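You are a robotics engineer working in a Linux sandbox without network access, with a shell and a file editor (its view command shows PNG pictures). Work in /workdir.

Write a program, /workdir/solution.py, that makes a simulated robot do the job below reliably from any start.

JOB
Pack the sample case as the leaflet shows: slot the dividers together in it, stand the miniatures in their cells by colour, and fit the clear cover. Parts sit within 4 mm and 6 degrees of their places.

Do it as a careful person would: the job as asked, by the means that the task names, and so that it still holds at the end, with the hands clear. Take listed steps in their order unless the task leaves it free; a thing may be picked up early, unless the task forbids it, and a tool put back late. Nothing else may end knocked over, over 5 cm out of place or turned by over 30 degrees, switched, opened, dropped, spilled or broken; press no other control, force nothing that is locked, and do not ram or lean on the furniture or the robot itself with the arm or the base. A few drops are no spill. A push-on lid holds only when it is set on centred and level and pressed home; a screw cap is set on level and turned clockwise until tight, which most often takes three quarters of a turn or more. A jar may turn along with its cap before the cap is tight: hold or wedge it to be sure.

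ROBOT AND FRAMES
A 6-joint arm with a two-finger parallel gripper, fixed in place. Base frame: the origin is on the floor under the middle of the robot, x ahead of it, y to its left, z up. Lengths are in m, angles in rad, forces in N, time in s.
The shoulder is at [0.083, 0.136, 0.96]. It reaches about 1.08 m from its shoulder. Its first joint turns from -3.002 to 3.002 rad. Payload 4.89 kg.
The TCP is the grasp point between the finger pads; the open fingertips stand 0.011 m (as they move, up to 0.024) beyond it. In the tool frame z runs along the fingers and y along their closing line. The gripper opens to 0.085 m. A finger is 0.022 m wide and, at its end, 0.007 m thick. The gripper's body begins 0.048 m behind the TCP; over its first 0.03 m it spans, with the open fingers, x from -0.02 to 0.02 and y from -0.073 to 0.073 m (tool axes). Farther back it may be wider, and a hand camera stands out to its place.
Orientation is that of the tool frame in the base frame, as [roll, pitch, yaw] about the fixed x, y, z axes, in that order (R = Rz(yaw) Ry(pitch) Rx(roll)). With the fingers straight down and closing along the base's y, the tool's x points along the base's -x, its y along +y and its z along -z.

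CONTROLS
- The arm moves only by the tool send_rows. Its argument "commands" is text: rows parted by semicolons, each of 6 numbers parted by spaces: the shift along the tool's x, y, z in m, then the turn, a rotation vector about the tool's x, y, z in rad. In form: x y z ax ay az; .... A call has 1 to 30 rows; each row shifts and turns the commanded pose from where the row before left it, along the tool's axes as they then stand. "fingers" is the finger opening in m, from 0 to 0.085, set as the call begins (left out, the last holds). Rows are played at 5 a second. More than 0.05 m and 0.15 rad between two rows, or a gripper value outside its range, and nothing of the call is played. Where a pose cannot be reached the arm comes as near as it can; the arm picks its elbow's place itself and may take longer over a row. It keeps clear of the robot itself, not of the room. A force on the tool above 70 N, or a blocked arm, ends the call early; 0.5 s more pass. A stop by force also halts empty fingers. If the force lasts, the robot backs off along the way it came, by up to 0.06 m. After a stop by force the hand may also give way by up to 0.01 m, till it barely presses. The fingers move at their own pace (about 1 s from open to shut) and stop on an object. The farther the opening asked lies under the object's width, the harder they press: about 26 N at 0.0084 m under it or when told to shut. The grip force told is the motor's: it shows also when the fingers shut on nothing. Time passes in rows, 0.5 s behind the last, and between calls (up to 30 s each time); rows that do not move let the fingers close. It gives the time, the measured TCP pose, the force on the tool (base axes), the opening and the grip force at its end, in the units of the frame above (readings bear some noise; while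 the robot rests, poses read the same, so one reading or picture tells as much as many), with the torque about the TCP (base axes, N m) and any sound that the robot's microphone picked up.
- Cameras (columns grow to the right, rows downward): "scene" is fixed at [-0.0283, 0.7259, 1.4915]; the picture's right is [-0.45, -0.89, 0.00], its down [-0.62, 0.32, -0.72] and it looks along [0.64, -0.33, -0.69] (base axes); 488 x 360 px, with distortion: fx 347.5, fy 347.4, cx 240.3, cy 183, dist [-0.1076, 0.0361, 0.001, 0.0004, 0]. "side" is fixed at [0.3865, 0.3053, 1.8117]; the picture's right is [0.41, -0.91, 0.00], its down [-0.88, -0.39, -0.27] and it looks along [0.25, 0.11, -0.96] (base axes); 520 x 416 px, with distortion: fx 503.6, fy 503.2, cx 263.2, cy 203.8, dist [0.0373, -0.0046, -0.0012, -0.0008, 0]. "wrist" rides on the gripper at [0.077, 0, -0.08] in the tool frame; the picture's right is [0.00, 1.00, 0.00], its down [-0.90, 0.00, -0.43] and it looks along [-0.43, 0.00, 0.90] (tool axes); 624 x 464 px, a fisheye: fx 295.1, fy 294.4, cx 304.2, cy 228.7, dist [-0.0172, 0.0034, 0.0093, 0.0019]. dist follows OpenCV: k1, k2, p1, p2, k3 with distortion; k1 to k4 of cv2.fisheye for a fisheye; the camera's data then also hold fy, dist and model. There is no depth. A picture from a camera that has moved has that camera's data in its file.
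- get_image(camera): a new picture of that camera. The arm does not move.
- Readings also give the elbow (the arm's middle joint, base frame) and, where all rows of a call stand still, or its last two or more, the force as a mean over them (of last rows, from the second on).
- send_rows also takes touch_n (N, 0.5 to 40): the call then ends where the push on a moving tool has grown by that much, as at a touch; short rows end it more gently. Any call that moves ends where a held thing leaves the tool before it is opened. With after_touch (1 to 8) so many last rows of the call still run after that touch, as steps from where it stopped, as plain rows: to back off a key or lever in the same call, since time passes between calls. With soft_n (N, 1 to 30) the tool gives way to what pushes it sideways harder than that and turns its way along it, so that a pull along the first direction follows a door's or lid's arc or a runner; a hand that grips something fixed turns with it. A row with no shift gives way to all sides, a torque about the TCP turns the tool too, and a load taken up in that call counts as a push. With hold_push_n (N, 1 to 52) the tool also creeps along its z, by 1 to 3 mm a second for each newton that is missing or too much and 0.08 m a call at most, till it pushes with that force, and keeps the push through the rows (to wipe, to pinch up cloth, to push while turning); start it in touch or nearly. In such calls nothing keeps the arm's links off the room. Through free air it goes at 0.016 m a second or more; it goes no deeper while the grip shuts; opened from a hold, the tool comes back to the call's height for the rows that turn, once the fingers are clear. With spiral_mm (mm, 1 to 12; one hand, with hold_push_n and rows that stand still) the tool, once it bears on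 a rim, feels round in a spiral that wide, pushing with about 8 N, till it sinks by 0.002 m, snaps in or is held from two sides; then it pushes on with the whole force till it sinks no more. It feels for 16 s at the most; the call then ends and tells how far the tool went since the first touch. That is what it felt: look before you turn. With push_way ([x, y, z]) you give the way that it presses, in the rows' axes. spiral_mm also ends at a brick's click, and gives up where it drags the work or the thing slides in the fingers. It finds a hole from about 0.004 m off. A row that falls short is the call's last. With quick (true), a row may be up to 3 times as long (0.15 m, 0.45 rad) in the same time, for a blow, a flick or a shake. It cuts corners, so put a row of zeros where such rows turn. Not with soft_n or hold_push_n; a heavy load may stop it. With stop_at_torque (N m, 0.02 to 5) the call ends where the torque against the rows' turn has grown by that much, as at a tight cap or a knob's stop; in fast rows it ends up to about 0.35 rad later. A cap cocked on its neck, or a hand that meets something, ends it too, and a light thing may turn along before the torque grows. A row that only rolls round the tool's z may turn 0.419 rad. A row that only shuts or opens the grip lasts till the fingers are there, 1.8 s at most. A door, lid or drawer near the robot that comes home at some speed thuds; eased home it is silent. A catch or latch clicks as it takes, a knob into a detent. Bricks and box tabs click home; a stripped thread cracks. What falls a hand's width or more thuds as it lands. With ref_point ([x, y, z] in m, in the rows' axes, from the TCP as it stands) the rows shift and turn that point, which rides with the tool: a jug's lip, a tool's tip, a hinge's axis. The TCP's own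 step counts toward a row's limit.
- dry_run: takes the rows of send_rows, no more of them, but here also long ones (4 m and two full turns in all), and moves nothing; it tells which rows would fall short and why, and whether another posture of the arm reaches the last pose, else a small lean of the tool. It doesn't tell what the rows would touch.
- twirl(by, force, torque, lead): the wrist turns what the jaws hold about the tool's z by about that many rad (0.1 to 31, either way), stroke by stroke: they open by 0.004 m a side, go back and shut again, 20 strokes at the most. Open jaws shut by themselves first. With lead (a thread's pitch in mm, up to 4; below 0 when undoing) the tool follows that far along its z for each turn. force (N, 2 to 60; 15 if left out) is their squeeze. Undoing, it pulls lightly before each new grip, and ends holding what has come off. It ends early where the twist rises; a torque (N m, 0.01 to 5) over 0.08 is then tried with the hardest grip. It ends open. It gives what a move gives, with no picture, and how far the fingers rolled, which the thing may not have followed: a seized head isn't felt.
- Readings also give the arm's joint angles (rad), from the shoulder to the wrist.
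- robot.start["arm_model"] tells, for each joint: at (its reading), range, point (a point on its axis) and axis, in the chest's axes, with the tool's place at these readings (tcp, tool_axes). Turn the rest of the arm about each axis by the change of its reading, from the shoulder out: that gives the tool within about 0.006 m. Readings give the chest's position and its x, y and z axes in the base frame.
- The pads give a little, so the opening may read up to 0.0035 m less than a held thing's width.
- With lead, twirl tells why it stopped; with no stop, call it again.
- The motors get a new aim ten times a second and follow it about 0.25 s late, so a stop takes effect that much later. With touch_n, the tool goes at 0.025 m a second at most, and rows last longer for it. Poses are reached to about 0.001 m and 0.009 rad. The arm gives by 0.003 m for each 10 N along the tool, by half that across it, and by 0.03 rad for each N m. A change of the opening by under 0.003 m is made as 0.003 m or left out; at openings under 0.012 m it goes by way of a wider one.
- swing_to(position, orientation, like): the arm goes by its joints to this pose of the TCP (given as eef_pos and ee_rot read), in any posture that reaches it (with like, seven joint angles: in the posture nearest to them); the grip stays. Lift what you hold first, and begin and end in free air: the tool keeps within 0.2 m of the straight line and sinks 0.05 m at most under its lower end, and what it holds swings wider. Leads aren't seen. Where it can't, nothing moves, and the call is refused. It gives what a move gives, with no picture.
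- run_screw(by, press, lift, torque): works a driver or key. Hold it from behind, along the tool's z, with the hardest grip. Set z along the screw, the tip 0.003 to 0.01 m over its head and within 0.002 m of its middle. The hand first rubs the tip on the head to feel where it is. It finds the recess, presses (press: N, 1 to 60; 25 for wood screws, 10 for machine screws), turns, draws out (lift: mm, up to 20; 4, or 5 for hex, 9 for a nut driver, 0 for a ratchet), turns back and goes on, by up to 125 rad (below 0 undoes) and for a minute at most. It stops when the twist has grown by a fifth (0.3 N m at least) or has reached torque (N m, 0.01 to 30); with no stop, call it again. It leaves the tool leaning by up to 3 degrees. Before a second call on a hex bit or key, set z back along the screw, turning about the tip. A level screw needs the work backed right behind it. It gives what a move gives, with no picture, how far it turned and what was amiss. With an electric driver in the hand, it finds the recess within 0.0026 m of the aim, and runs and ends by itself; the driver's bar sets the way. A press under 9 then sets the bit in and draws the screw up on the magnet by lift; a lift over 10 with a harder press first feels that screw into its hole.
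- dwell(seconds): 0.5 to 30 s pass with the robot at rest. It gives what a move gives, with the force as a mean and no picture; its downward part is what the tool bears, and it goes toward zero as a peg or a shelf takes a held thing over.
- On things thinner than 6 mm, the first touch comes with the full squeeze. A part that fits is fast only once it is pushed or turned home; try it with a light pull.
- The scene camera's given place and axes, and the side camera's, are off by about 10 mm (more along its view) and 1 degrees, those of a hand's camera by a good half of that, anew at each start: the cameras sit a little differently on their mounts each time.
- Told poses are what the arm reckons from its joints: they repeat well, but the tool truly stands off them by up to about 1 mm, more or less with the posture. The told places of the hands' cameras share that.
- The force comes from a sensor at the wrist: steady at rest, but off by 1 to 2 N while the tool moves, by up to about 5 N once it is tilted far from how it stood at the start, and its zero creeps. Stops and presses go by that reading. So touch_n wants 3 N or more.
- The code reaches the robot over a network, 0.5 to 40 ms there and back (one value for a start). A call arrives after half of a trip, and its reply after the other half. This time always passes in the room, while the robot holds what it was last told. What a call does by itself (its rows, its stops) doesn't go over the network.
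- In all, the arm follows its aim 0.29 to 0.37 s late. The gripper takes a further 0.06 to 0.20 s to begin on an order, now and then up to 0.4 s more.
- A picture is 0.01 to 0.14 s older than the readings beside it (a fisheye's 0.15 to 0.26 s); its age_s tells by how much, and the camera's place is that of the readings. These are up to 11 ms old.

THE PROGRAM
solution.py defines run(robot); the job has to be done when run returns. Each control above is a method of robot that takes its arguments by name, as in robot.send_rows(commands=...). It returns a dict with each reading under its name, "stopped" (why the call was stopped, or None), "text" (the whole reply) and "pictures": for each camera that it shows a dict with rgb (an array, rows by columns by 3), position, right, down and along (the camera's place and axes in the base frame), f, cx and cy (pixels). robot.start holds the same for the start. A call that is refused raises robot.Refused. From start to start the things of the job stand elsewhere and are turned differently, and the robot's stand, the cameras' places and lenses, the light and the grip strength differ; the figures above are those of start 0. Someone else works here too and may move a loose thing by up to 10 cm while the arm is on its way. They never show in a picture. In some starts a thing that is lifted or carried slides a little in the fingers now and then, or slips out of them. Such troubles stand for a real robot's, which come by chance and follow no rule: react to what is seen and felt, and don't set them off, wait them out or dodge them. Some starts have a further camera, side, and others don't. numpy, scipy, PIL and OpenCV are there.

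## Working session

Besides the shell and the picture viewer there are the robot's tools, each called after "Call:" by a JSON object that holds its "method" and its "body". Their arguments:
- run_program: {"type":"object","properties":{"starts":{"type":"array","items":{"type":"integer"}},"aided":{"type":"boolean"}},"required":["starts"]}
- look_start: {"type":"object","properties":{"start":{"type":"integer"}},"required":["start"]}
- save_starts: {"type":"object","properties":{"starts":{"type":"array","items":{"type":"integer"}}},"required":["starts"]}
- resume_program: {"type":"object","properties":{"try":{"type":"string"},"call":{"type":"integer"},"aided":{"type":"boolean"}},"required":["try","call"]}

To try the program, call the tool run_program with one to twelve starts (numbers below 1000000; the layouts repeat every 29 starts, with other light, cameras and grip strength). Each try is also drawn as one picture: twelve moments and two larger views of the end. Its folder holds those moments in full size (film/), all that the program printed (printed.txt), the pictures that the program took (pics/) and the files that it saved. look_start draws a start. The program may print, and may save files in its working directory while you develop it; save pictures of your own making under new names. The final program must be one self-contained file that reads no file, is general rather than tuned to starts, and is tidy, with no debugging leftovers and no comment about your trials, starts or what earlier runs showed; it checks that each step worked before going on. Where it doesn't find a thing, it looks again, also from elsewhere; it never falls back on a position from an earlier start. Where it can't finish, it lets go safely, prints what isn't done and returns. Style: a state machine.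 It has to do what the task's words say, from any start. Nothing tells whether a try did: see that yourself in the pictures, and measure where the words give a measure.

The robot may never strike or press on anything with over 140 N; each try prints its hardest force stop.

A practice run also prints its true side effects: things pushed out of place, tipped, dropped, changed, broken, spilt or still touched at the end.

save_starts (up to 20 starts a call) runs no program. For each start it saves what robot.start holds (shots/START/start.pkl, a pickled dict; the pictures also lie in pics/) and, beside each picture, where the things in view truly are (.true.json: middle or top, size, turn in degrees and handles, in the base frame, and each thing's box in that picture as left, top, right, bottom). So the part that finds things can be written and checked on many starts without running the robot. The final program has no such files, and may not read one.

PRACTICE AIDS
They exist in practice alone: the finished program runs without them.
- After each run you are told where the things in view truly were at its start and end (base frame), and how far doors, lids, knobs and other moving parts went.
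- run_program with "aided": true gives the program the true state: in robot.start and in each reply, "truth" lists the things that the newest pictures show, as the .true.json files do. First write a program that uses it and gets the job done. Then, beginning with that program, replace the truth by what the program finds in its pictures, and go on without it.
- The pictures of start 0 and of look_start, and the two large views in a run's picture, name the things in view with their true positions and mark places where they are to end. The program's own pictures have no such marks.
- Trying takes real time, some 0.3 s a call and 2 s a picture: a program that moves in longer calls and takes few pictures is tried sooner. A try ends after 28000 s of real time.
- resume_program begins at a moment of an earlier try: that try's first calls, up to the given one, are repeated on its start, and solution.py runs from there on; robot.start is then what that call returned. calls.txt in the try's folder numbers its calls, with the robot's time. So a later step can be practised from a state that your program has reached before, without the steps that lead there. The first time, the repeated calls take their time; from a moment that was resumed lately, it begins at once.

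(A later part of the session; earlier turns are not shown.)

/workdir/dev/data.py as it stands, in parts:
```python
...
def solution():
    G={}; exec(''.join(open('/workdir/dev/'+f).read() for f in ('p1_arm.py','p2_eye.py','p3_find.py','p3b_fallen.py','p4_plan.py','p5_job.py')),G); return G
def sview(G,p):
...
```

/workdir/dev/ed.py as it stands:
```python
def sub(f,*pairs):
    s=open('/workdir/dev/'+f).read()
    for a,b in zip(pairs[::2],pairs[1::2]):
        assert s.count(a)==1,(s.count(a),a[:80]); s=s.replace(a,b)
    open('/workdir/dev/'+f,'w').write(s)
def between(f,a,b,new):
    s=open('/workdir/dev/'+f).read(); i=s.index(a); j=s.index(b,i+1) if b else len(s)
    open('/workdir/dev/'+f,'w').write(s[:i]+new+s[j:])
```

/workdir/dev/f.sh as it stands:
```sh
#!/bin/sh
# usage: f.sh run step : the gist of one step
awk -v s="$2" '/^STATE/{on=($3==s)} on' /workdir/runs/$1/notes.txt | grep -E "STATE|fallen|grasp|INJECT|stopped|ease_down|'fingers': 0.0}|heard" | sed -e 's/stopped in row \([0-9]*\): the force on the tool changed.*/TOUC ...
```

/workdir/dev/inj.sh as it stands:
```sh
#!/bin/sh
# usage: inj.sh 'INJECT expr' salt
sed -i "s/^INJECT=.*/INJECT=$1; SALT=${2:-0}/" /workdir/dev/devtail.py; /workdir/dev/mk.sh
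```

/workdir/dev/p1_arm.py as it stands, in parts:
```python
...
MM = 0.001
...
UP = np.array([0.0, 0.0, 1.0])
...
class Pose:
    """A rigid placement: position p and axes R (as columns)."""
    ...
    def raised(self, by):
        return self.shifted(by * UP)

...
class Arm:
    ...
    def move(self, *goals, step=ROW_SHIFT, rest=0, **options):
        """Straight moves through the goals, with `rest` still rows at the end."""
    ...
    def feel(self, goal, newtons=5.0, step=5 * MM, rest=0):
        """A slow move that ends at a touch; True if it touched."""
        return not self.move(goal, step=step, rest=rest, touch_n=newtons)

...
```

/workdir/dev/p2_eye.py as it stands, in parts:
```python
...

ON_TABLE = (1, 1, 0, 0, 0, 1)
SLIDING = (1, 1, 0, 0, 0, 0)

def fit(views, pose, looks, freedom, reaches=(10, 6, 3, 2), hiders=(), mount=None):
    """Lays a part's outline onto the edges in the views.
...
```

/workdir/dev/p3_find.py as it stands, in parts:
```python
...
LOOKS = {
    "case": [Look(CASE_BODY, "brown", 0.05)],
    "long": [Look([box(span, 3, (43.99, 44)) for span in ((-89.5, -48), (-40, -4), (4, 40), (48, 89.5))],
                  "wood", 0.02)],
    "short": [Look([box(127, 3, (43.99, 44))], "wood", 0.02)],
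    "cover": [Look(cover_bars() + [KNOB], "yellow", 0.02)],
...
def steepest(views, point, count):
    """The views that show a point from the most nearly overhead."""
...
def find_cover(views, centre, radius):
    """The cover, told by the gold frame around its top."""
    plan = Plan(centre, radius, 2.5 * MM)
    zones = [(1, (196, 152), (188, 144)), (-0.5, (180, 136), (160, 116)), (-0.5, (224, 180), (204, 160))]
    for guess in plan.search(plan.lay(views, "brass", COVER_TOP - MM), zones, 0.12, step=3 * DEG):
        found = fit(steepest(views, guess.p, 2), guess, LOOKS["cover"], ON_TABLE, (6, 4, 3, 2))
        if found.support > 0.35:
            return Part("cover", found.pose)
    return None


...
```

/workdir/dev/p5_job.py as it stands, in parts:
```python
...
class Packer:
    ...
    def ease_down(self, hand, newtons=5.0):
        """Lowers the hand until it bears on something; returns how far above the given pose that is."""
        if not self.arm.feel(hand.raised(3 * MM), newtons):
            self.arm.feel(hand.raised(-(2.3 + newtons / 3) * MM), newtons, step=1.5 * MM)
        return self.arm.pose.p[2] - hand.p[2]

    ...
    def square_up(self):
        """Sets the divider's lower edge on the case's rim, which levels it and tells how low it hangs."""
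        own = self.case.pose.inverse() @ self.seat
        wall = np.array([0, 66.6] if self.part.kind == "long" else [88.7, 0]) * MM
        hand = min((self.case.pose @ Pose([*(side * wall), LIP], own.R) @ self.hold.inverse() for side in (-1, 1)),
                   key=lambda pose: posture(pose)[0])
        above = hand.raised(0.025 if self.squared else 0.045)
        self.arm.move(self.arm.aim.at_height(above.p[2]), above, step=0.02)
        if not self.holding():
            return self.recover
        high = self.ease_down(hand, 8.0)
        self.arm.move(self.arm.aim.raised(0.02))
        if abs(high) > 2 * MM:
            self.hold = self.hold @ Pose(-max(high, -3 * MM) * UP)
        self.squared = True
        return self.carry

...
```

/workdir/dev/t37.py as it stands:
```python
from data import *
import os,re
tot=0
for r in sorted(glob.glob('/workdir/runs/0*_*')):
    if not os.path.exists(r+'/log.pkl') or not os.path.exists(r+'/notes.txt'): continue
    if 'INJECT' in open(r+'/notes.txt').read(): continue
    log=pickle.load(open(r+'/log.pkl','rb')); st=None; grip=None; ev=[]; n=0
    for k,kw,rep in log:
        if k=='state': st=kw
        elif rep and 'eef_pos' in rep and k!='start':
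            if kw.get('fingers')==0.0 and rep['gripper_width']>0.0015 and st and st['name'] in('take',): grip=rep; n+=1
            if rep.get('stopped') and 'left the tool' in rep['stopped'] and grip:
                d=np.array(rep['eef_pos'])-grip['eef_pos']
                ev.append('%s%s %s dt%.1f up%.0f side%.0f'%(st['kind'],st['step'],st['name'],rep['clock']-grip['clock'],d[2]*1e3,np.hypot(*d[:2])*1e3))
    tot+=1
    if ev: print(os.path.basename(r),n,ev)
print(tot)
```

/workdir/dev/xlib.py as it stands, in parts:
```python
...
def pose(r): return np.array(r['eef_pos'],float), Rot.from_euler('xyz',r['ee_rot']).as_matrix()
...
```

```bash
cd /workdir/dev && python3 - <<'EOF'
from ed import *
sub('p5_job.py','''        high = self.ease_down(hand, 8.0)
        self.arm.move(self.arm.aim.raised(0.02))
        if abs(high) > 2 * MM:
            self.hold = self.hold @ Pose(-max(high, -3 * MM) * UP)
''','''        self.arm.feel(hand.raised(3 * MM))
        self.arm.feel(hand.raised(-0.02), 20.0, step=1.5 * MM)
        high = self.arm.pose.p[2] - hand.p[2]
        self.arm.move(self.arm.aim.raised(0.02))
        if abs(high) > 2 * MM:
            self.hold = self.hold @ Pose(-max(high, -10 * MM) * UP)
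''')
sub('p3_find.py','''found = fit(steepest(views, guess.p, 2), guess, LOOKS["cover"], ON_TABLE, (6, 4, 3, 2))
        if found.support > 0.35:''','''found = fit(steepest(views, guess.p, 2), guess, LOOKS["cover"], (1, 1, 0.003, 0.03, 0.03, 1), (8, 6, 4, 3, 2))
        if found.support > 0.35:''')
sub('p2_eye.py','ON_TABLE = (1, 1, 0, 0, 0, 1)\n','')
EOF
grep -n ON_TABLE p[1-5]_[a-n]*.py p4_plan.py; ./inj.sh '[]'
```

```text
1640 ../solution.py
```

Call:
{"method": "run_program", "body": {"starts": [40,41,42,43,44,45,46,47,48,49,50,51], "aided": true}}

```text
start 40: the program ran to its end; ended at 677 s after 386 calls; force stops 0; side effects: none; picture: runs/016_start40/film.png
truly, at the start (base frame, m): sample case middle [0.682, 0.443, 0.767], turned -142.0 degrees; long divider middle [0.94, 0.304, 0.768], turned -45.0 degrees; long divider middle [0.962, 0.325, 0.768], turned -45.0 degrees; short divider middle [0.877, 0.24, 0.768], turned -45.0 degrees; short divider middle [0.898, 0.262, 0.768], turned -45.0 degrees; short divider middle [0.919, 0.283, 0.768], turned -45.0 degrees; red miniature middle [0.487, 0.627, 0.789], turned -26.0 degrees; red miniature middle [0.3, 0.677, 0.789], turned -106.0 degrees; red miniature middle [0.554, 0.555, 0.789], turned 39.0 degrees; blue miniature middle [0.319, 0.573, 0.789], turned -164.0 degrees; blue miniature middle [0.37, 0.496, 0.789], turned 110.0 degrees; blue miniature middle [0.608, 0.669, 0.789], turned -47.0 degrees; green miniature middle [0.457, 0.697, 0.789], turned 5.0 degrees; green miniature middle [0.581, 0.614, 0.789], turned -136.0 degrees; green miniature middle [0.497, 0.346, 0.789], turned -60.0 degrees; white miniature middle [0.423, 0.812, 0.789], turned -115.0 degrees
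truly, at the end (base frame, m): sample case middle [0.682, 0.443, 0.767], turned -141.0 degrees; long divider middle [0.669, 0.461, 0.77], turned 39.0 degrees; long divider middle [0.696, 0.426, 0.77], turned 39.0 degrees; short divider middle [0.682, 0.444, 0.77], turned -51.0 degrees; short divider middle [0.648, 0.416, 0.77], turned -52.0 degrees; short divider middle [0.716, 0.471, 0.77], turned -51.0 degrees; red miniature middle [0.734, 0.485, 0.797], turned -58.0 degrees; red miniature middle [0.762, 0.451, 0.797], turned -153.0 degrees; red miniature middle [0.706, 0.519, 0.797], turned 15.0 degrees; blue miniature middle [0.729, 0.424, 0.797], turned 155.0 degrees; blue miniature middle [0.701, 0.459, 0.797], turned 76.0 degrees; blue miniature middle [0.672, 0.492, 0.797], turned -74.0 degrees; green miniature middle [0.694, 0.396, 0.797], turned -32.0 degrees; green miniature middle [0.639, 0.464, 0.797], turned -162.0 degrees; green miniature middle [0.666, 0.428, 0.797], turned -75.0 degrees; white miniature middle [0.659, 0.368, 0.797], turned -157.0 degrees
drops {}
The case is packed and covered.
calls 386 pics 69 real 628 repeats {'carry0': 2, 'carry1': 2, 'carry2': 2, 'carry3': 2, 'carry4': 2, 'approach13': 2, 'choose13': 2, 'approach15': 2, 'choose15': 2}

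start 41: the program ran to its end; ended at 731 s after 423 calls; force stops 0; side effects: none; picture: runs/016_start41/film.png
truly, at the start (base frame, m): sample case middle [0.472, 0.448, 0.767], turned -38.0 degrees; long divider middle [0.799, 0.304, 0.768], turned -45.0 degrees; long divider middle [0.82, 0.325, 0.768], turned -45.0 degrees; short divider middle [0.735, 0.24, 0.768], turned -45.0 degrees; short divider middle [0.757, 0.262, 0.768], turned -45.0 degrees; short divider middle [0.781, 0.279, 0.768], turned -45.0 degrees; red miniature middle [0.312, 0.651, 0.789], turned 97.0 degrees; red miniature middle [0.209, 0.649, 0.789], turned -44.0 degrees; red miniature middle [0.371, 0.605, 0.789], turned -146.0 degrees; blue miniature middle [0.18, 0.578, 0.789], turned -52.0 degrees; blue miniature middle [0.206, 0.518, 0.789], turned -45.0 degrees; blue miniature middle [0.36, 0.722, 0.789], turned -54.0 degrees; green miniature middle [0.264, 0.744, 0.789], turned 167.0 degrees; green miniature middle [0.419, 0.66, 0.789], turned -97.0 degrees; green miniature middle [0.332, 0.362, 0.789], turned 167.0 degrees; white miniature middle [0.439, 0.867, 0.789], turned -173.0 degrees
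truly, at the end (base frame, m): sample case middle [0.473, 0.45, 0.767], turned -37.0 degrees; long divider middle [0.459, 0.433, 0.77], turned -37.0 degrees; long divider middle [0.486, 0.468, 0.77], turned -37.0 degrees; short divider middle [0.473, 0.45, 0.77], turned 53.0 degrees; short divider middle [0.438, 0.477, 0.77], turned 53.0 degrees; short divider middle [0.507, 0.424, 0.77], turned 52.0 degrees; red miniature middle [0.421, 0.49, 0.797], turned 66.0 degrees; red miniature middle [0.447, 0.526, 0.797], turned -83.0 degrees; red miniature middle [0.395, 0.455, 0.797], turned -171.0 degrees; blue miniature middle [0.484, 0.5, 0.797], turned -88.0 degrees; blue miniature middle [0.431, 0.428, 0.797], turned -81.0 degrees; blue miniature middle [0.457, 0.464, 0.797], turned -85.0 degrees; green miniature middle [0.518, 0.474, 0.797], turned 134.0 degrees; green miniature middle [0.491, 0.438, 0.797], turned -121.0 degrees; green miniature middle [0.465, 0.402, 0.797], turned 152.0 degrees; white miniature middle [0.552, 0.447, 0.797], turned 159.0 degrees
drops {}
The case is packed and covered.
calls 423 pics 87 real 670 repeats {'carry0': 2, 'carry1': 2, 'approach2': 2, 'take2': 2, 'carry2': 3, 'choose2': 2, 'carry3': 2, 'carry4': 2, 'approach9': 2, 'take9': 2, 'carry9': 2, 'choose9': 2}

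start 42: the program ran to its end; ended at 774 s after 424 calls; force stops 0; side effects: none; picture: runs/016_start42/film.png
truly, at the start (base frame, m): sample case middle [0.686, 0.402, 0.767], turned 9.0 degrees; long divider middle [0.94, 0.304, 0.768], turned -45.0 degrees; long divider middle [0.962, 0.326, 0.768], turned -45.0 degrees; short divider middle [0.877, 0.241, 0.768], turned -45.0 degrees; short divider middle [0.898, 0.262, 0.768], turned -45.0 degrees; short divider middle [0.919, 0.283, 0.768], turned -45.0 degrees; red miniature middle [0.509, 0.625, 0.789], turned -37.0 degrees; red miniature middle [0.398, 0.632, 0.789], turned -159.0 degrees; red miniature middle [0.562, 0.563, 0.789], turned 19.0 degrees; blue miniature middle [0.276, 0.624, 0.789], turned -46.0 degrees; blue miniature middle [0.345, 0.559, 0.789], turned -147.0 degrees; blue miniature middle [0.661, 0.67, 0.789], turned -33.0 degrees; green miniature middle [0.342, 0.668, 0.789], turned 79.0 degrees; green miniature middle [0.722, 0.597, 0.789], turned 23.0 degrees; green miniature middle [0.528, 0.5, 0.789], turned 66.0 degrees; white miniature middle [0.554, 0.698, 0.789], turned 7.0 degrees
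truly, at the end (base frame, m): sample case middle [0.688, 0.404, 0.767], turned 10.0 degrees; long divider middle [0.692, 0.383, 0.77], turned 9.0 degrees; long divider middle [0.685, 0.426, 0.77], turned 9.0 degrees; short divider middle [0.688, 0.404, 0.77], turned 99.0 degrees; short divider middle [0.645, 0.398, 0.77], turned 100.0 degrees; short divider middle [0.731, 0.412, 0.77], turned -81.0 degrees; red miniature middle [0.624, 0.395, 0.797], turned -67.0 degrees; red miniature middle [0.617, 0.438, 0.797], turned 164.0 degrees; red miniature middle [0.632, 0.35, 0.797], turned -4.0 degrees; blue miniature middle [0.659, 0.446, 0.797], turned -92.0 degrees; blue miniature middle [0.668, 0.401, 0.797], turned 174.0 degrees; blue miniature middle [0.674, 0.358, 0.797], turned -56.0 degrees; green miniature middle [0.712, 0.41, 0.797], turned 37.0 degrees; green miniature middle [0.719, 0.365, 0.797], turned 5.0 degrees; green miniature middle [0.704, 0.452, 0.797], turned 43.0 degrees; white miniature middle [0.747, 0.459, 0.797], turned -23.0 degrees
drops {}
The case is packed and covered.
calls 424 pics 80 real 691 repeats {'carry0': 2, 'carry1': 3, 'square_up1': 2, 'slot_in1': 2, 'carry2': 2, 'carry3': 2, 'carry4': 4, 'square_up4': 2, 'slot_in4': 2, 'choose13': 2}

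start 43: the program ran to its end; ended at 661 s after 382 calls; force stops 0; side effects: none; picture: runs/016_start43/film.png
truly, at the start (base frame, m): sample case middle [0.59, 0.408, 0.767], turned -66.0 degrees; long divider middle [0.834, 0.269, 0.768], turned -45.0 degrees; long divider middle [0.856, 0.29, 0.768], turned -45.0 degrees; short divider middle [0.771, 0.205, 0.768], turned -45.0 degrees; short divider middle [0.792, 0.226, 0.768], turned -45.0 degrees; short divider middle [0.813, 0.247, 0.768], turned -45.0 degrees; red miniature middle [0.361, 0.643, 0.789], turned -3.0 degrees; red miniature middle [0.227, 0.641, 0.789], turned -92.0 degrees; red miniature middle [0.45, 0.506, 0.789], turned -95.0 degrees; blue miniature middle [0.153, 0.573, 0.789], turned 118.0 degrees; blue miniature middle [0.233, 0.499, 0.789], turned -129.0 degrees; blue miniature middle [0.512, 0.668, 0.789], turned -67.0 degrees; green miniature middle [0.26, 0.703, 0.789], turned 67.0 degrees; green miniature middle [0.544, 0.584, 0.789], turned -53.0 degrees; green miniature middle [0.405, 0.568, 0.789], turned -42.0 degrees; white miniature middle [0.414, 0.781, 0.789], turned -164.0 degrees
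truly, at the end (base frame, m): sample case middle [0.591, 0.408, 0.767], turned -65.0 degrees; long divider middle [0.571, 0.399, 0.77], turned 115.0 degrees; long divider middle [0.611, 0.417, 0.77], turned 115.0 degrees; short divider middle [0.591, 0.408, 0.77], turned 25.0 degrees; short divider middle [0.573, 0.448, 0.77], turned 24.0 degrees; short divider middle [0.609, 0.368, 0.77], turned 25.0 degrees; red miniature middle [0.564, 0.468, 0.797], turned -42.0 degrees; red miniature middle [0.604, 0.487, 0.797], turned -143.0 degrees; red miniature middle [0.523, 0.451, 0.797], turned -107.0 degrees; blue miniature middle [0.623, 0.448, 0.797], turned 59.0 degrees; blue miniature middle [0.582, 0.428, 0.797], turned -176.0 degrees; blue miniature middle [0.542, 0.41, 0.797], turned -98.0 degrees; green miniature middle [0.641, 0.408, 0.797], turned 19.0 degrees; green miniature middle [0.562, 0.371, 0.797], turned -79.0 degrees; green miniature middle [0.601, 0.388, 0.797], turned -76.0 degrees; white miniature middle [0.659, 0.367, 0.797], turned 152.0 degrees
drops {}
The case is packed and covered.
calls 382 pics 70 real 615 repeats {'carry0': 2, 'carry1': 2, 'carry2': 3, 'carry3': 2, 'carry4': 2, 'approach8': 2, 'choose8': 2, 'approach16': 2, 'choose16': 2}

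start 44: the program ran to its end; ended at 805 s after 434 calls; force stops 0; side effects: none; picture: runs/016_start44/film.png
truly, at the start (base frame, m): sample case middle [0.648, 0.486, 0.767], turned -44.0 degrees; long divider middle [0.905, 0.41, 0.768], turned -45.0 degrees; long divider middle [0.926, 0.431, 0.768], turned -45.0 degrees; short divider middle [0.841, 0.346, 0.768], turned -45.0 degrees; short divider middle [0.863, 0.368, 0.768], turned -45.0 degrees; short divider middle [0.884, 0.389, 0.768], turned -45.0 degrees; red miniature middle [0.447, 0.859, 0.789], turned 71.0 degrees; red miniature middle [0.352, 0.738, 0.789], turned 44.0 degrees; red miniature middle [0.493, 0.568, 0.789], turned 93.0 degrees; blue miniature middle [0.22, 0.723, 0.789], turned -120.0 degrees; blue miniature middle [0.316, 0.662, 0.789], turned 180.0 degrees; blue miniature middle [0.53, 0.781, 0.789], turned -31.0 degrees; green miniature middle [0.264, 0.793, 0.789], turned -147.0 degrees; green miniature middle [0.632, 0.691, 0.789], turned 95.0 degrees; green miniature middle [0.535, 0.705, 0.789], turned -130.0 degrees; white miniature middle [0.479, 0.952, 0.789], turned 132.0 degrees
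truly, at the end (base frame, m): sample case middle [0.652, 0.486, 0.767], turned -44.0 degrees; long divider middle [0.637, 0.47, 0.77], turned -44.0 degrees; long divider middle [0.668, 0.502, 0.77], turned -44.0 degrees; short divider middle [0.653, 0.486, 0.77], turned 46.0 degrees; short divider middle [0.621, 0.516, 0.77], turned 46.0 degrees; short divider middle [0.684, 0.455, 0.77], turned 45.0 degrees; red miniature middle [0.636, 0.564, 0.797], turned 37.0 degrees; red miniature middle [0.606, 0.532, 0.797], turned 0.0 degrees; red miniature middle [0.575, 0.502, 0.797], turned 72.0 degrees; blue miniature middle [0.669, 0.536, 0.797], turned -166.0 degrees; blue miniature middle [0.638, 0.501, 0.797], turned 139.0 degrees; blue miniature middle [0.606, 0.471, 0.797], turned -59.0 degrees; green miniature middle [0.7, 0.504, 0.797], turned 168.0 degrees; green miniature middle [0.637, 0.441, 0.797], turned 75.0 degrees; green miniature middle [0.668, 0.472, 0.797], turned -156.0 degrees; white miniature middle [0.731, 0.472, 0.797], turned 97.0 degrees
drops {}
The case is packed and covered.
calls 434 pics 82 real 701 repeats {'carry0': 2, 'carry1': 3, 'square_up1': 2, 'slot_in1': 2, 'carry2': 2, 'carry3': 4, 'square_up3': 2, 'slot_in3': 2, 'carry4': 2, 'approach16': 2, 'choose16': 2, 'approach17': 2, 'take17': 2, 'carry17': 2, 'choose17': 2}

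start 45: the program ran to its end; ended at 721 s after 398 calls; force stops 0; side effects: none; picture: runs/016_start45/film.png
truly, at the start (base frame, m): sample case middle [0.572, 0.513, 0.767], turned 8.0 degrees; long divider middle [0.905, 0.41, 0.768], turned -45.0 degrees; long divider middle [0.931, 0.427, 0.768], turned -45.0 degrees; short divider middle [0.841, 0.346, 0.768], turned -45.0 degrees; short divider middle [0.863, 0.368, 0.768], turned -45.0 degrees; short divider middle [0.884, 0.389, 0.768], turned -45.0 degrees; red miniature middle [0.467, 0.779, 0.789], turned -148.0 degrees; red miniature middle [0.296, 0.817, 0.789], turned 125.0 degrees; red miniature middle [0.477, 0.676, 0.789], turned -52.0 degrees; blue miniature middle [0.317, 0.699, 0.789], turned -150.0 degrees; blue miniature middle [0.31, 0.566, 0.789], turned 150.0 degrees; blue miniature middle [0.627, 0.822, 0.789], turned 5.0 degrees; green miniature middle [0.354, 0.773, 0.789], turned 104.0 degrees; green miniature middle [0.599, 0.747, 0.789], turned -26.0 degrees; green miniature middle [0.447, 0.625, 0.789], turned -53.0 degrees; white miniature middle [0.476, 0.862, 0.789], turned -161.0 degrees
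truly, at the end (base frame, m): sample case middle [0.574, 0.512, 0.767], turned 8.0 degrees; long divider middle [0.577, 0.491, 0.77], turned 8.0 degrees; long divider middle [0.571, 0.534, 0.77], turned 8.0 degrees; short divider middle [0.575, 0.512, 0.77], turned -82.0 degrees; short divider middle [0.531, 0.506, 0.77], turned 98.0 degrees; short divider middle [0.617, 0.519, 0.77], turned 98.0 degrees; red miniature middle [0.509, 0.504, 0.797], turned -172.0 degrees; red miniature middle [0.504, 0.548, 0.797], turned 90.0 degrees; red miniature middle [0.514, 0.46, 0.797], turned -72.0 degrees; blue miniature middle [0.552, 0.51, 0.797], turned 178.0 degrees; blue miniature middle [0.56, 0.467, 0.797], turned 122.0 degrees; blue miniature middle [0.548, 0.553, 0.797], turned -12.0 degrees; green miniature middle [0.591, 0.561, 0.797], turned 73.0 degrees; green miniature middle [0.595, 0.515, 0.797], turned -42.0 degrees; green miniature middle [0.603, 0.473, 0.797], turned -88.0 degrees; white miniature middle [0.634, 0.565, 0.797], turned 173.0 degrees
drops {}
The case is packed and covered.
calls 398 pics 72 real 667 repeats {'carry0': 2, 'carry1': 2, 'carry2': 3, 'carry3': 2, 'carry4': 3, 'approach11': 2, 'choose11': 2, 'approach13': 2, 'choose13': 2, 'approach16': 2, 'choose16': 2}

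start 46: the program ran to its end; ended at 798 s after 430 calls; force stops 0; side effects: none; picture: runs/016_start46/film.png
truly, at the start (base frame, m): sample case middle [0.667, 0.573, 0.767], turned -131.0 degrees; long divider middle [0.87, 0.445, 0.768], turned -45.0 degrees; long divider middle [0.891, 0.467, 0.768], turned -45.0 degrees; short divider middle [0.806, 0.382, 0.768], turned -45.0 degrees; short divider middle [0.827, 0.403, 0.768], turned -45.0 degrees; short divider middle [0.849, 0.424, 0.768], turned -45.0 degrees; red miniature middle [0.427, 0.752, 0.789], turned -93.0 degrees; red miniature middle [0.298, 0.86, 0.789], turned -46.0 degrees; red miniature middle [0.496, 0.715, 0.789], turned -58.0 degrees; blue miniature middle [0.201, 0.753, 0.789], turned -124.0 degrees; blue miniature middle [0.295, 0.633, 0.789], turned -66.0 degrees; blue miniature middle [0.517, 0.869, 0.789], turned -56.0 degrees; green miniature middle [0.303, 0.776, 0.789], turned -36.0 degrees; green miniature middle [0.53, 0.615, 0.789], turned -95.0 degrees; green miniature middle [0.46, 0.455, 0.789], turned -2.0 degrees; white miniature middle [0.474, 0.919, 0.789], turned 38.0 degrees
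truly, at the end (base frame, m): sample case middle [0.667, 0.573, 0.767], turned -130.0 degrees; long divider middle [0.651, 0.587, 0.77], turned 50.0 degrees; long divider middle [0.684, 0.558, 0.77], turned 50.0 degrees; short divider middle [0.639, 0.539, 0.77], turned -41.0 degrees; short divider middle [0.667, 0.573, 0.77], turned -41.0 degrees; short divider middle [0.696, 0.606, 0.77], turned -41.0 degrees; red miniature middle [0.709, 0.623, 0.797], turned -123.0 degrees; red miniature middle [0.744, 0.595, 0.797], turned -85.0 degrees; red miniature middle [0.676, 0.651, 0.797], turned -98.0 degrees; blue miniature middle [0.715, 0.562, 0.797], turned -169.0 degrees; blue miniature middle [0.683, 0.591, 0.797], turned -101.0 degrees; blue miniature middle [0.649, 0.619, 0.797], turned -84.0 degrees; green miniature middle [0.688, 0.53, 0.797], turned -74.0 degrees; green miniature middle [0.621, 0.586, 0.797], turned -112.0 degrees; green miniature middle [0.654, 0.557, 0.797], turned -16.0 degrees; white miniature middle [0.659, 0.493, 0.797], turned -8.0 degrees
drops {}
The case is packed and covered.
calls 430 pics 89 real 705 repeats {'carry0': 2, 'carry1': 2, 'carry2': 2, 'carry3': 2, 'carry4': 2, 'approach5': 2, 'take5': 2, 'carry5': 2, 'choose5': 2, 'approach7': 2, 'take7': 2, 'carry7': 2, 'choose7': 2}

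start 47: the program ran to its end; ended at 672 s after 389 calls; force stops 0; side effects: none; picture: runs/016_start47/film.png
truly, at the start (base frame, m): sample case middle [0.632, 0.48, 0.767], turned -122.0 degrees; long divider middle [0.851, 0.395, 0.768], turned -45.0 degrees; long divider middle [0.889, 0.398, 0.768], turned -45.0 degrees; short divider middle [0.806, 0.311, 0.768], turned -45.0 degrees; short divider middle [0.827, 0.333, 0.768], turned -45.0 degrees; short divider middle [0.848, 0.354, 0.768], turned -45.0 degrees; red miniature middle [0.413, 0.665, 0.789], turned -16.0 degrees; red miniature middle [0.256, 0.683, 0.789], turned 165.0 degrees; red miniature middle [0.55, 0.61, 0.789], turned -37.0 degrees; blue miniature middle [0.218, 0.619, 0.789], turned 16.0 degrees; blue miniature middle [0.305, 0.555, 0.789], turned -86.0 degrees; blue miniature middle [0.533, 0.787, 0.789], turned -19.0 degrees; green miniature middle [0.346, 0.714, 0.789], turned -39.0 degrees; green miniature middle [0.505, 0.723, 0.789], turned 13.0 degrees; green miniature middle [0.449, 0.557, 0.789], turned 147.0 degrees; white miniature middle [0.42, 0.831, 0.789], turned -23.0 degrees
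truly, at the end (base frame, m): sample case middle [0.634, 0.48, 0.767], turned -122.0 degrees; long divider middle [0.615, 0.492, 0.77], turned 59.0 degrees; long divider middle [0.653, 0.469, 0.77], turned 58.0 degrees; short divider middle [0.634, 0.481, 0.77], turned -31.0 degrees; short divider middle [0.611, 0.442, 0.77], turned -32.0 degrees; short divider middle [0.657, 0.518, 0.77], turned -32.0 degrees; red miniature middle [0.669, 0.537, 0.797], turned -50.0 degrees; red miniature middle [0.706, 0.514, 0.797], turned 119.0 degrees; red miniature middle [0.631, 0.56, 0.797], turned -60.0 degrees; blue miniature middle [0.683, 0.477, 0.797], turned -28.0 degrees; blue miniature middle [0.646, 0.5, 0.797], turned -123.0 degrees; blue miniature middle [0.607, 0.521, 0.797], turned -50.0 degrees; green miniature middle [0.66, 0.439, 0.797], turned -78.0 degrees; green miniature middle [0.623, 0.461, 0.797], turned -10.0 degrees; green miniature middle [0.585, 0.485, 0.797], turned 136.0 degrees; white miniature middle [0.636, 0.401, 0.797], turned -61.0 degrees
drops {}
The case is packed and covered.
calls 389 pics 70 real 615 repeats {'carry0': 2, 'carry1': 2, 'carry2': 3, 'carry3': 3, 'carry4': 2, 'approach13': 2, 'choose13': 2}

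start 48: the program ran to its end; ended at 754 s after 434 calls; force stops 0; side effects: none; picture: runs/016_start48/film.png
truly, at the start (base frame, m): sample case middle [0.514, 0.395, 0.767], turned -165.0 degrees; long divider middle [0.799, 0.304, 0.768], turned -45.0 degrees; long divider middle [0.82, 0.326, 0.768], turned -45.0 degrees; short divider middle [0.735, 0.241, 0.768], turned -45.0 degrees; short divider middle [0.757, 0.262, 0.768], turned -45.0 degrees; short divider middle [0.778, 0.283, 0.768], turned -45.0 degrees; red miniature middle [0.294, 0.687, 0.789], turned 38.0 degrees; red miniature middle [0.142, 0.678, 0.789], turned -176.0 degrees; red miniature middle [0.488, 0.652, 0.789], turned -44.0 degrees; blue miniature middle [0.176, 0.626, 0.789], turned -41.0 degrees; blue miniature middle [0.192, 0.528, 0.789], turned 105.0 degrees; blue miniature middle [0.396, 0.674, 0.789], turned -36.0 degrees; green miniature middle [0.229, 0.757, 0.789], turned 103.0 degrees; green miniature middle [0.404, 0.503, 0.789], turned -113.0 degrees; green miniature middle [0.326, 0.566, 0.789], turned -67.0 degrees; white miniature middle [0.432, 0.739, 0.789], turned -179.0 degrees
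truly, at the end (base frame, m): sample case middle [0.513, 0.397, 0.767], turned -164.0 degrees; long divider middle [0.519, 0.376, 0.77], turned 16.0 degrees; long divider middle [0.507, 0.418, 0.77], turned 16.0 degrees; short divider middle [0.513, 0.397, 0.77], turned 106.0 degrees; short divider middle [0.471, 0.385, 0.77], turned 106.0 degrees; short divider middle [0.555, 0.409, 0.77], turned 105.0 degrees; red miniature middle [0.45, 0.379, 0.797], turned -2.0 degrees; red miniature middle [0.438, 0.422, 0.797], turned 131.0 degrees; red miniature middle [0.462, 0.337, 0.797], turned -70.0 degrees; blue miniature middle [0.481, 0.435, 0.797], turned -93.0 degrees; blue miniature middle [0.494, 0.391, 0.797], turned 60.0 degrees; blue miniature middle [0.505, 0.349, 0.797], turned -70.0 degrees; green miniature middle [0.523, 0.446, 0.797], turned 60.0 degrees; green miniature middle [0.547, 0.361, 0.797], turned -138.0 degrees; green miniature middle [0.535, 0.403, 0.797], turned -101.0 degrees; white miniature middle [0.576, 0.415, 0.797], turned 149.0 degrees
drops {}
The case is packed and covered.
calls 434 pics 79 real 707 repeats {'carry0': 3, 'square_up0': 2, 'slot_in0': 2, 'carry1': 2, 'carry2': 2, 'carry3': 2, 'carry4': 2, 'approach10': 2, 'take10': 2, 'carry10': 2, 'choose10': 2}

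start 49: the program ran to its end; ended at 706 s after 394 calls; force stops 0; side effects: none; picture: runs/016_start49/film.png
truly, at the start (base frame, m): sample case middle [0.623, 0.483, 0.767], turned -53.0 degrees; long divider middle [0.905, 0.41, 0.768], turned -45.0 degrees; long divider middle [0.926, 0.431, 0.768], turned -45.0 degrees; short divider middle [0.841, 0.346, 0.768], turned -45.0 degrees; short divider middle [0.863, 0.368, 0.768], turned -45.0 degrees; short divider middle [0.884, 0.389, 0.768], turned -45.0 degrees; red miniature middle [0.413, 0.779, 0.789], turned 24.0 degrees; red miniature middle [0.283, 0.808, 0.789], turned -37.0 degrees; red miniature middle [0.479, 0.719, 0.789], turned 11.0 degrees; blue miniature middle [0.326, 0.728, 0.789], turned 64.0 degrees; blue miniature middle [0.288, 0.656, 0.789], turned 0.0 degrees; blue miniature middle [0.54, 0.753, 0.789], turned 10.0 degrees; green miniature middle [0.36, 0.856, 0.789], turned -144.0 degrees; green miniature middle [0.68, 0.635, 0.789], turned -168.0 degrees; green miniature middle [0.505, 0.621, 0.789], turned -62.0 degrees; white miniature middle [0.532, 0.866, 0.789], turned -90.0 degrees
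truly, at the end (base frame, m): sample case middle [0.624, 0.484, 0.767], turned -52.0 degrees; long divider middle [0.607, 0.47, 0.77], turned 128.0 degrees; long divider middle [0.642, 0.497, 0.77], turned 128.0 degrees; short divider middle [0.624, 0.483, 0.77], turned 37.0 degrees; short divider middle [0.598, 0.518, 0.77], turned 38.0 degrees; short divider middle [0.651, 0.449, 0.77], turned 37.0 degrees; red miniature middle [0.585, 0.537, 0.797], turned -5.0 degrees; red miniature middle [0.62, 0.563, 0.797], turned -74.0 degrees; red miniature middle [0.551, 0.509, 0.797], turned -11.0 degrees; blue miniature middle [0.646, 0.529, 0.797], turned 32.0 degrees; blue miniature middle [0.61, 0.502, 0.797], turned -34.0 degrees; blue miniature middle [0.576, 0.475, 0.797], turned -10.0 degrees; green miniature middle [0.672, 0.494, 0.797], turned -177.0 degrees; green miniature middle [0.638, 0.467, 0.797], turned 169.0 degrees; green miniature middle [0.603, 0.44, 0.797], turned -93.0 degrees; white miniature middle [0.7, 0.459, 0.797], turned -129.0 degrees
drops {}
The case is packed and covered.
calls 394 pics 68 real 635 repeats {'carry0': 2, 'carry1': 2, 'carry2': 2, 'carry3': 2, 'carry4': 2, 'approach13': 2, 'choose13': 2}

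start 50: the program did not end by itself; ended at 568 s after 334 calls; force stops 0; side effects: none; picture: runs/016_start50/film.png
truly, at the start (base frame, m): sample case middle [0.619, 0.293, 0.767], turned 143.0 degrees; long divider middle [0.94, 0.233, 0.768], turned -45.0 degrees; long divider middle [0.962, 0.255, 0.768], turned -45.0 degrees; short divider middle [0.877, 0.17, 0.768], turned -45.0 degrees; short divider middle [0.898, 0.191, 0.768], turned -45.0 degrees; short divider middle [0.919, 0.212, 0.768], turned -45.0 degrees; red miniature middle [0.504, 0.536, 0.789], turned -30.0 degrees; red miniature middle [0.375, 0.565, 0.789], turned -105.0 degrees; red miniature middle [0.652, 0.473, 0.789], turned 45.0 degrees; blue miniature middle [0.242, 0.565, 0.789], turned -123.0 degrees; blue miniature middle [0.289, 0.495, 0.789], turned 123.0 degrees; blue miniature middle [0.451, 0.619, 0.789], turned -69.0 degrees; green miniature middle [0.305, 0.611, 0.789], turned 80.0 degrees; green miniature middle [0.597, 0.521, 0.789], turned 143.0 degrees; green miniature middle [0.466, 0.408, 0.789], turned -47.0 degrees; white miniature middle [0.502, 0.712, 0.789], turned 148.0 degrees
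truly, at the end (base frame, m): sample case middle [0.559, 0.331, 0.767], turned 138.0 degrees; long divider middle [0.955, 0.251, 0.773], turned -137.0 degrees; long divider middle [0.574, 0.347, 0.77], turned -42.0 degrees; short divider middle [0.559, 0.331, 0.77], turned 48.0 degrees; short divider middle [0.898, 0.191, 0.768], turned -45.0 degrees; short divider middle [0.919, 0.212, 0.768], turned -45.0 degrees; red miniature middle [0.504, 0.536, 0.789], turned -30.0 degrees; red miniature middle [0.375, 0.565, 0.789], turned -105.0 degrees; red miniature middle [0.652, 0.473, 0.789], turned 45.0 degrees; blue miniature middle [0.242, 0.565, 0.789], turned -123.0 degrees; blue miniature middle [0.289, 0.495, 0.789], turned 123.0 degrees; blue miniature middle [0.451, 0.619, 0.789], turned -69.0 degrees; green miniature middle [0.305, 0.611, 0.789], turned 80.0 degrees; green miniature middle [0.597, 0.521, 0.789], turned 143.0 degrees; green miniature middle [0.466, 0.408, 0.789], turned -47.0 degrees; white miniature middle [0.502, 0.712, 0.789], turned 148.0 degrees
drops {}

start 51: the program ran to its end; ended at 653 s after 378 calls; force stops 0; side effects: none; picture: runs/016_start51/film.png
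truly, at the start (base frame, m): sample case middle [0.577, 0.393, 0.767], turned -137.0 degrees; long divider middle [0.795, 0.309, 0.768], turned -45.0 degrees; long divider middle [0.82, 0.326, 0.768], turned -45.0 degrees; short divider middle [0.735, 0.241, 0.768], turned -45.0 degrees; short divider middle [0.757, 0.262, 0.768], turned -45.0 degrees; short divider middle [0.778, 0.283, 0.768], turned -45.0 degrees; red miniature middle [0.339, 0.639, 0.789], turned -49.0 degrees; red miniature middle [0.187, 0.681, 0.789], turned -131.0 degrees; red miniature middle [0.429, 0.526, 0.789], turned -48.0 degrees; blue miniature middle [0.217, 0.598, 0.789], turned 14.0 degrees; blue miniature middle [0.316, 0.438, 0.789], turned -21.0 degrees; blue miniature middle [0.363, 0.574, 0.789], turned 150.0 degrees; green miniature middle [0.38, 0.71, 0.789], turned -130.0 degrees; green miniature middle [0.496, 0.632, 0.789], turned -150.0 degrees; green miniature middle [0.411, 0.355, 0.789], turned 160.0 degrees; white miniature middle [0.421, 0.832, 0.789], turned -164.0 degrees
truly, at the end (base frame, m): sample case middle [0.578, 0.394, 0.767], turned -137.0 degrees; long divider middle [0.564, 0.411, 0.77], turned 43.0 degrees; long divider middle [0.594, 0.379, 0.77], turned 43.0 degrees; short divider middle [0.579, 0.395, 0.77], turned -47.0 degrees; short divider middle [0.611, 0.424, 0.77], turned -48.0 degrees; short divider middle [0.546, 0.365, 0.77], turned -47.0 degrees; red miniature middle [0.628, 0.439, 0.797], turned -87.0 degrees; red miniature middle [0.656, 0.408, 0.797], turned 177.0 degrees; red miniature middle [0.598, 0.472, 0.797], turned -75.0 degrees; blue miniature middle [0.626, 0.378, 0.797], turned -34.0 degrees; blue miniature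 middle [0.596, 0.411, 0.797], turned -53.0 degrees; blue miniature middle [0.566, 0.442, 0.797], turned 115.0 degrees; green miniature middle [0.592, 0.347, 0.797], turned -168.0 degrees; green miniature middle [0.562, 0.38, 0.797], turned -178.0 degrees; green miniature middle [0.533, 0.412, 0.797], turned 143.0 degrees; white miniature middle [0.56, 0.318, 0.797], turned 157.0 degrees
drops {}
The case is packed and covered.
calls 378 pics 70 real 608 repeats {'carry0': 2, 'carry1': 2, 'carry2': 2, 'carry3': 2, 'carry4': 2, 'approach10': 2, 'choose10': 2, 'approach12': 2, 'choose12': 2, 'approach14': 2, 'choose14': 2}
```

```bash
cd /workdir/dev && for s in 0 1 2 3; do ./f.sh 016_start50 $s | head -50; echo; echo ---; done; tail -5 /workdir/runs/016_start50/notes.txt | cut -c1-200; cat /workdir/runs/016_start50/printed.txt | tail; ls /workdir/runs/016_start50; python3 t37.py | tail -8
```

```text
@approach @take  #33 t56 1 {'fingers': 0.0} [940. 233.2 780.7] F [0.38 0.37 0.63] w2.9 
@carry @square_up  #39 t68 16 t20.0 [578.9 240.2 828.8] F [-0.5 0.4 1.8] w2.9 TOUCH r10
@carry @slot_in  #53 t88 5 t6.0 [605.1 276.3 782.9] F [-0.1 0.3 0.1] w2.9 TOUCH r5
 ease_down -> 0.2 mm
@press_divider  #56 t93 13 {'fingers': 0.0} [622.1 263. 846.6] F [ 0.2 -0.1 0.3] w0.0 
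 #58 t97 6 t8.0 [621.9 262.9 815.7] F [-0.2 -0.1 1.5] w0.0 TOUCH r6
 ease_down -> -0.4 mm
@choose 
---
@approach @choose @approach @take  #66 t111 1 {'fingers': 0.0} [944.8 270.7 780.9] F [ 0.18 -0.57 0.62] w2.9 
@carry @square_up  #72 t122 16 t20.0 [559.7 254.6 828.9] F [0.1 0. 1.6] w2.9 TOUCH r10
@carry @slot_in  #85 t141 5 t6.0 [613.1 324.5 782.5] F [-0.1 -0.8 1. ] w2.9 TOUCH r5
 ease_down -> -0.4 mm
@press_divider  #88 t147 14 {'fingers': 0.0} [650.3 297.2 846.3] F [-0.1 -0.3 0.5] w0.0 
 #90 t151 6 t8.0 [650.8 297.7 815.6] F [-0.1 0.2 1.2] w0.0 TOUCH r6
 ease_down -> -0.5 mm
@choose 
---
@approach @take  #96 t161 1 {'fingers': 0.0} [868.9 176.3 780.4] F [0.67 0.65 0.44] w3.2 
@carry @square_up  #102 t174 16 t20.0 [547.1 345.6 828.4] F [-0.2 0. 1.5] w2.9 TOUCH r10
@carry @carry @slot_in  #117 t195 8 t6.0 [612.7 285. 815.7] F [0.3 0.5 1.2] w2.9 TOUCH r4
 ease_down -> 33.3 mm
 #120 t198 7 t6.0 [613.1 286.1 815.3] F [-0.1 -0.3 0.1] w2.9 TOUCH r3
 ease_down -> 32.9 mm
 #123 t201 7 t6.0 [612.1 284.8 814.9] F [0.4 0.6 0.7] w2.9 TOUCH r3
 ease_down -> 32.5 mm
 #126 t203 7 t6.0 [613.5 285.3 814.8] F [-0.5 0. 0.1] w2.9 TOUCH r3
 ease_down -> 32.4 mm
 #129 t206 7 t6.0 [613.2 285. 814.7] F [ 0.1 -0.1 0.4] w2.9 TOUCH r3
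 ease_down -> 32.3 mm
 #132 t209 7 t6.0 [612.3 285.6 814.7] F [0.6 0. 0.9] w2.9 TOUCH r3
 ease_down -> 32.3 mm
@square_up  #135 t213 5 t5.0 [541.5 338.4 836. ] F [0.1 0.4 1.5] w2.9 TOUCH r5
 #136 t216 19 t20.0 [542.3 339. 831.1] F [0.9 0.9 0.2] w2.9 TOUCH r10
@carry @seek_case @carry @seek_case @carry @seek_case @set_aside  #152 t239 10 t6.0 [931.3 243. 834.4] F [1.9 1.7 2.1] w2.9 TOUCH r3
 ease_down -> 51.3 mm
 #155 t242 11 t6.0 [931. 242.9 835. ] F [1.8 1.3 1.8] w2.9 TOUCH r3
 ease_down -> 51.9 mm
 #158 t245 11 t6.0 [931.1 243.6 834.5] F [2.1 1.8 2.2] w2.9 TOUCH r3
 ease_down -> 51.4 mm
 #161 t247 11 t6.0 [930.3 240.9 836.4] F [2.1 1.8 2.7] w2.9 TOUCH r3
 ease_down -> 53.3 mm
 #164 t250 11 t6.0 [932.3 244. 834.3] F [1.3 1.2 1.4] w2.9 TOUCH r3
 ease_down -> 51.2 mm
@set_aside  #168 t255 10 t6.0 [930.9 241.9 835.5] F [2.2 2.7 3.8] w3.2 TOUCH r3
 ease_down -> 52.4 mm
 #171 t258 11 t6.0 [929.6 242. 836. ] F [2.3 1.9 2.7] w2.9 TOUCH r3
 ease_down -> 52.9 mm
 #174 t260 11 t6.0 [932.3 243.3 835.1] F [1.3 1.2 2.3] w2.9 TOUCH r3
 ease_down -> 52.0 mm
 #177 t263 11 t6.0 [929.6 241.2 837.2] F [1.7 1.8 2.5] w2.9 TOUCH r3
 ease_down -> 54.1 mm
 #180 t266 11 t6.0 [931.9 243.7 834.4] F [1.3 0.7 1.5] w2.9 TOUCH r4
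 ease_down -> 51.3 mm
@set_aside  ease_down -> -1.6 mm
@survey @take_stock @read_rack @choose @approach @take  #208 t318 1 {'fingers': 0.0} [873.1 172.4 780.6] F [0.15 0.33 0.33] w2.9 
@carry @square_up  #214 t331 16 t20.0 [493.7 391. 828.6] F [0.3 0.5 1.1] w2.9 TOUCH r10
@carry @slot_in  #228 t352 5 t6.0 [558. 329.9 782.8] F [0.2 0. 1.1] w2.9 TOUCH r4
 ease_down -> 0.2 mm
@press_divider  #231 t357 13 {'fingers': 0.0} [559.3 330.5 846.3] F [0.1 0.6 0.5] w0.0 
 #233 t361 6 t8.0 [559.2 330.6 815.7] F [0.1 0.1 1.3] w0.0 TOUCH r6
 ease_down -> -0.4 mm
@choose 
---
@survey @take_stock @read_rack @choose @survey @take_stock @read_rack @choose @survey @take_stock @read_rack @choose @survey @take_stock @read_rack @choose @survey @take_stock @read_rack @choose @survey @take_stock  fallen white 0.54 cap [958. 263. 771.] mid [938. 286. 790.] tilt 120
 fallen white 0.50 cap [988. 296. 757.] mid [956. 290. 780.] tilt 123
@read_rack @choose @size_up 
---
STATE size_up 3 white
  #331 t565 8 {'fingers': 0.085} [902.3 282.8 950.6] F [0.48 0.19 0.31] w85.0 
  PIC 91
  #333 t568 15 {'fingers': 0.085} [905.6 275.6 950.1] F [0.87 0.3  0.6 ] w85.0 
  PIC 92
drops {}
calls.txt
film
film.png
notes.txt
pics
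printed.txt
solution.py
010_start2 8 ['red5 carry dt2.7 up120 side23']
012_start14 13 ['blue10 carry dt4.6 up120 side465']
014_start29 21 ['short4 carry dt2.6 up118 side31']
014_start34 21 ['blue8 carry dt3.0 up125 side72', 'green11 carry dt2.6 up125 side12', 'white14 take dt1.5 up20 side0']
016_start41 20 ['short2 carry dt2.2 up119 side1', 'blue9 take dt1.3 up20 side0']
016_start46 20 ['red5 carry dt3.0 up125 side72', 'red7 carry dt2.9 up125 side60']
016_start48 19 ['blue10 take dt1.5 up20 side0']
65
```

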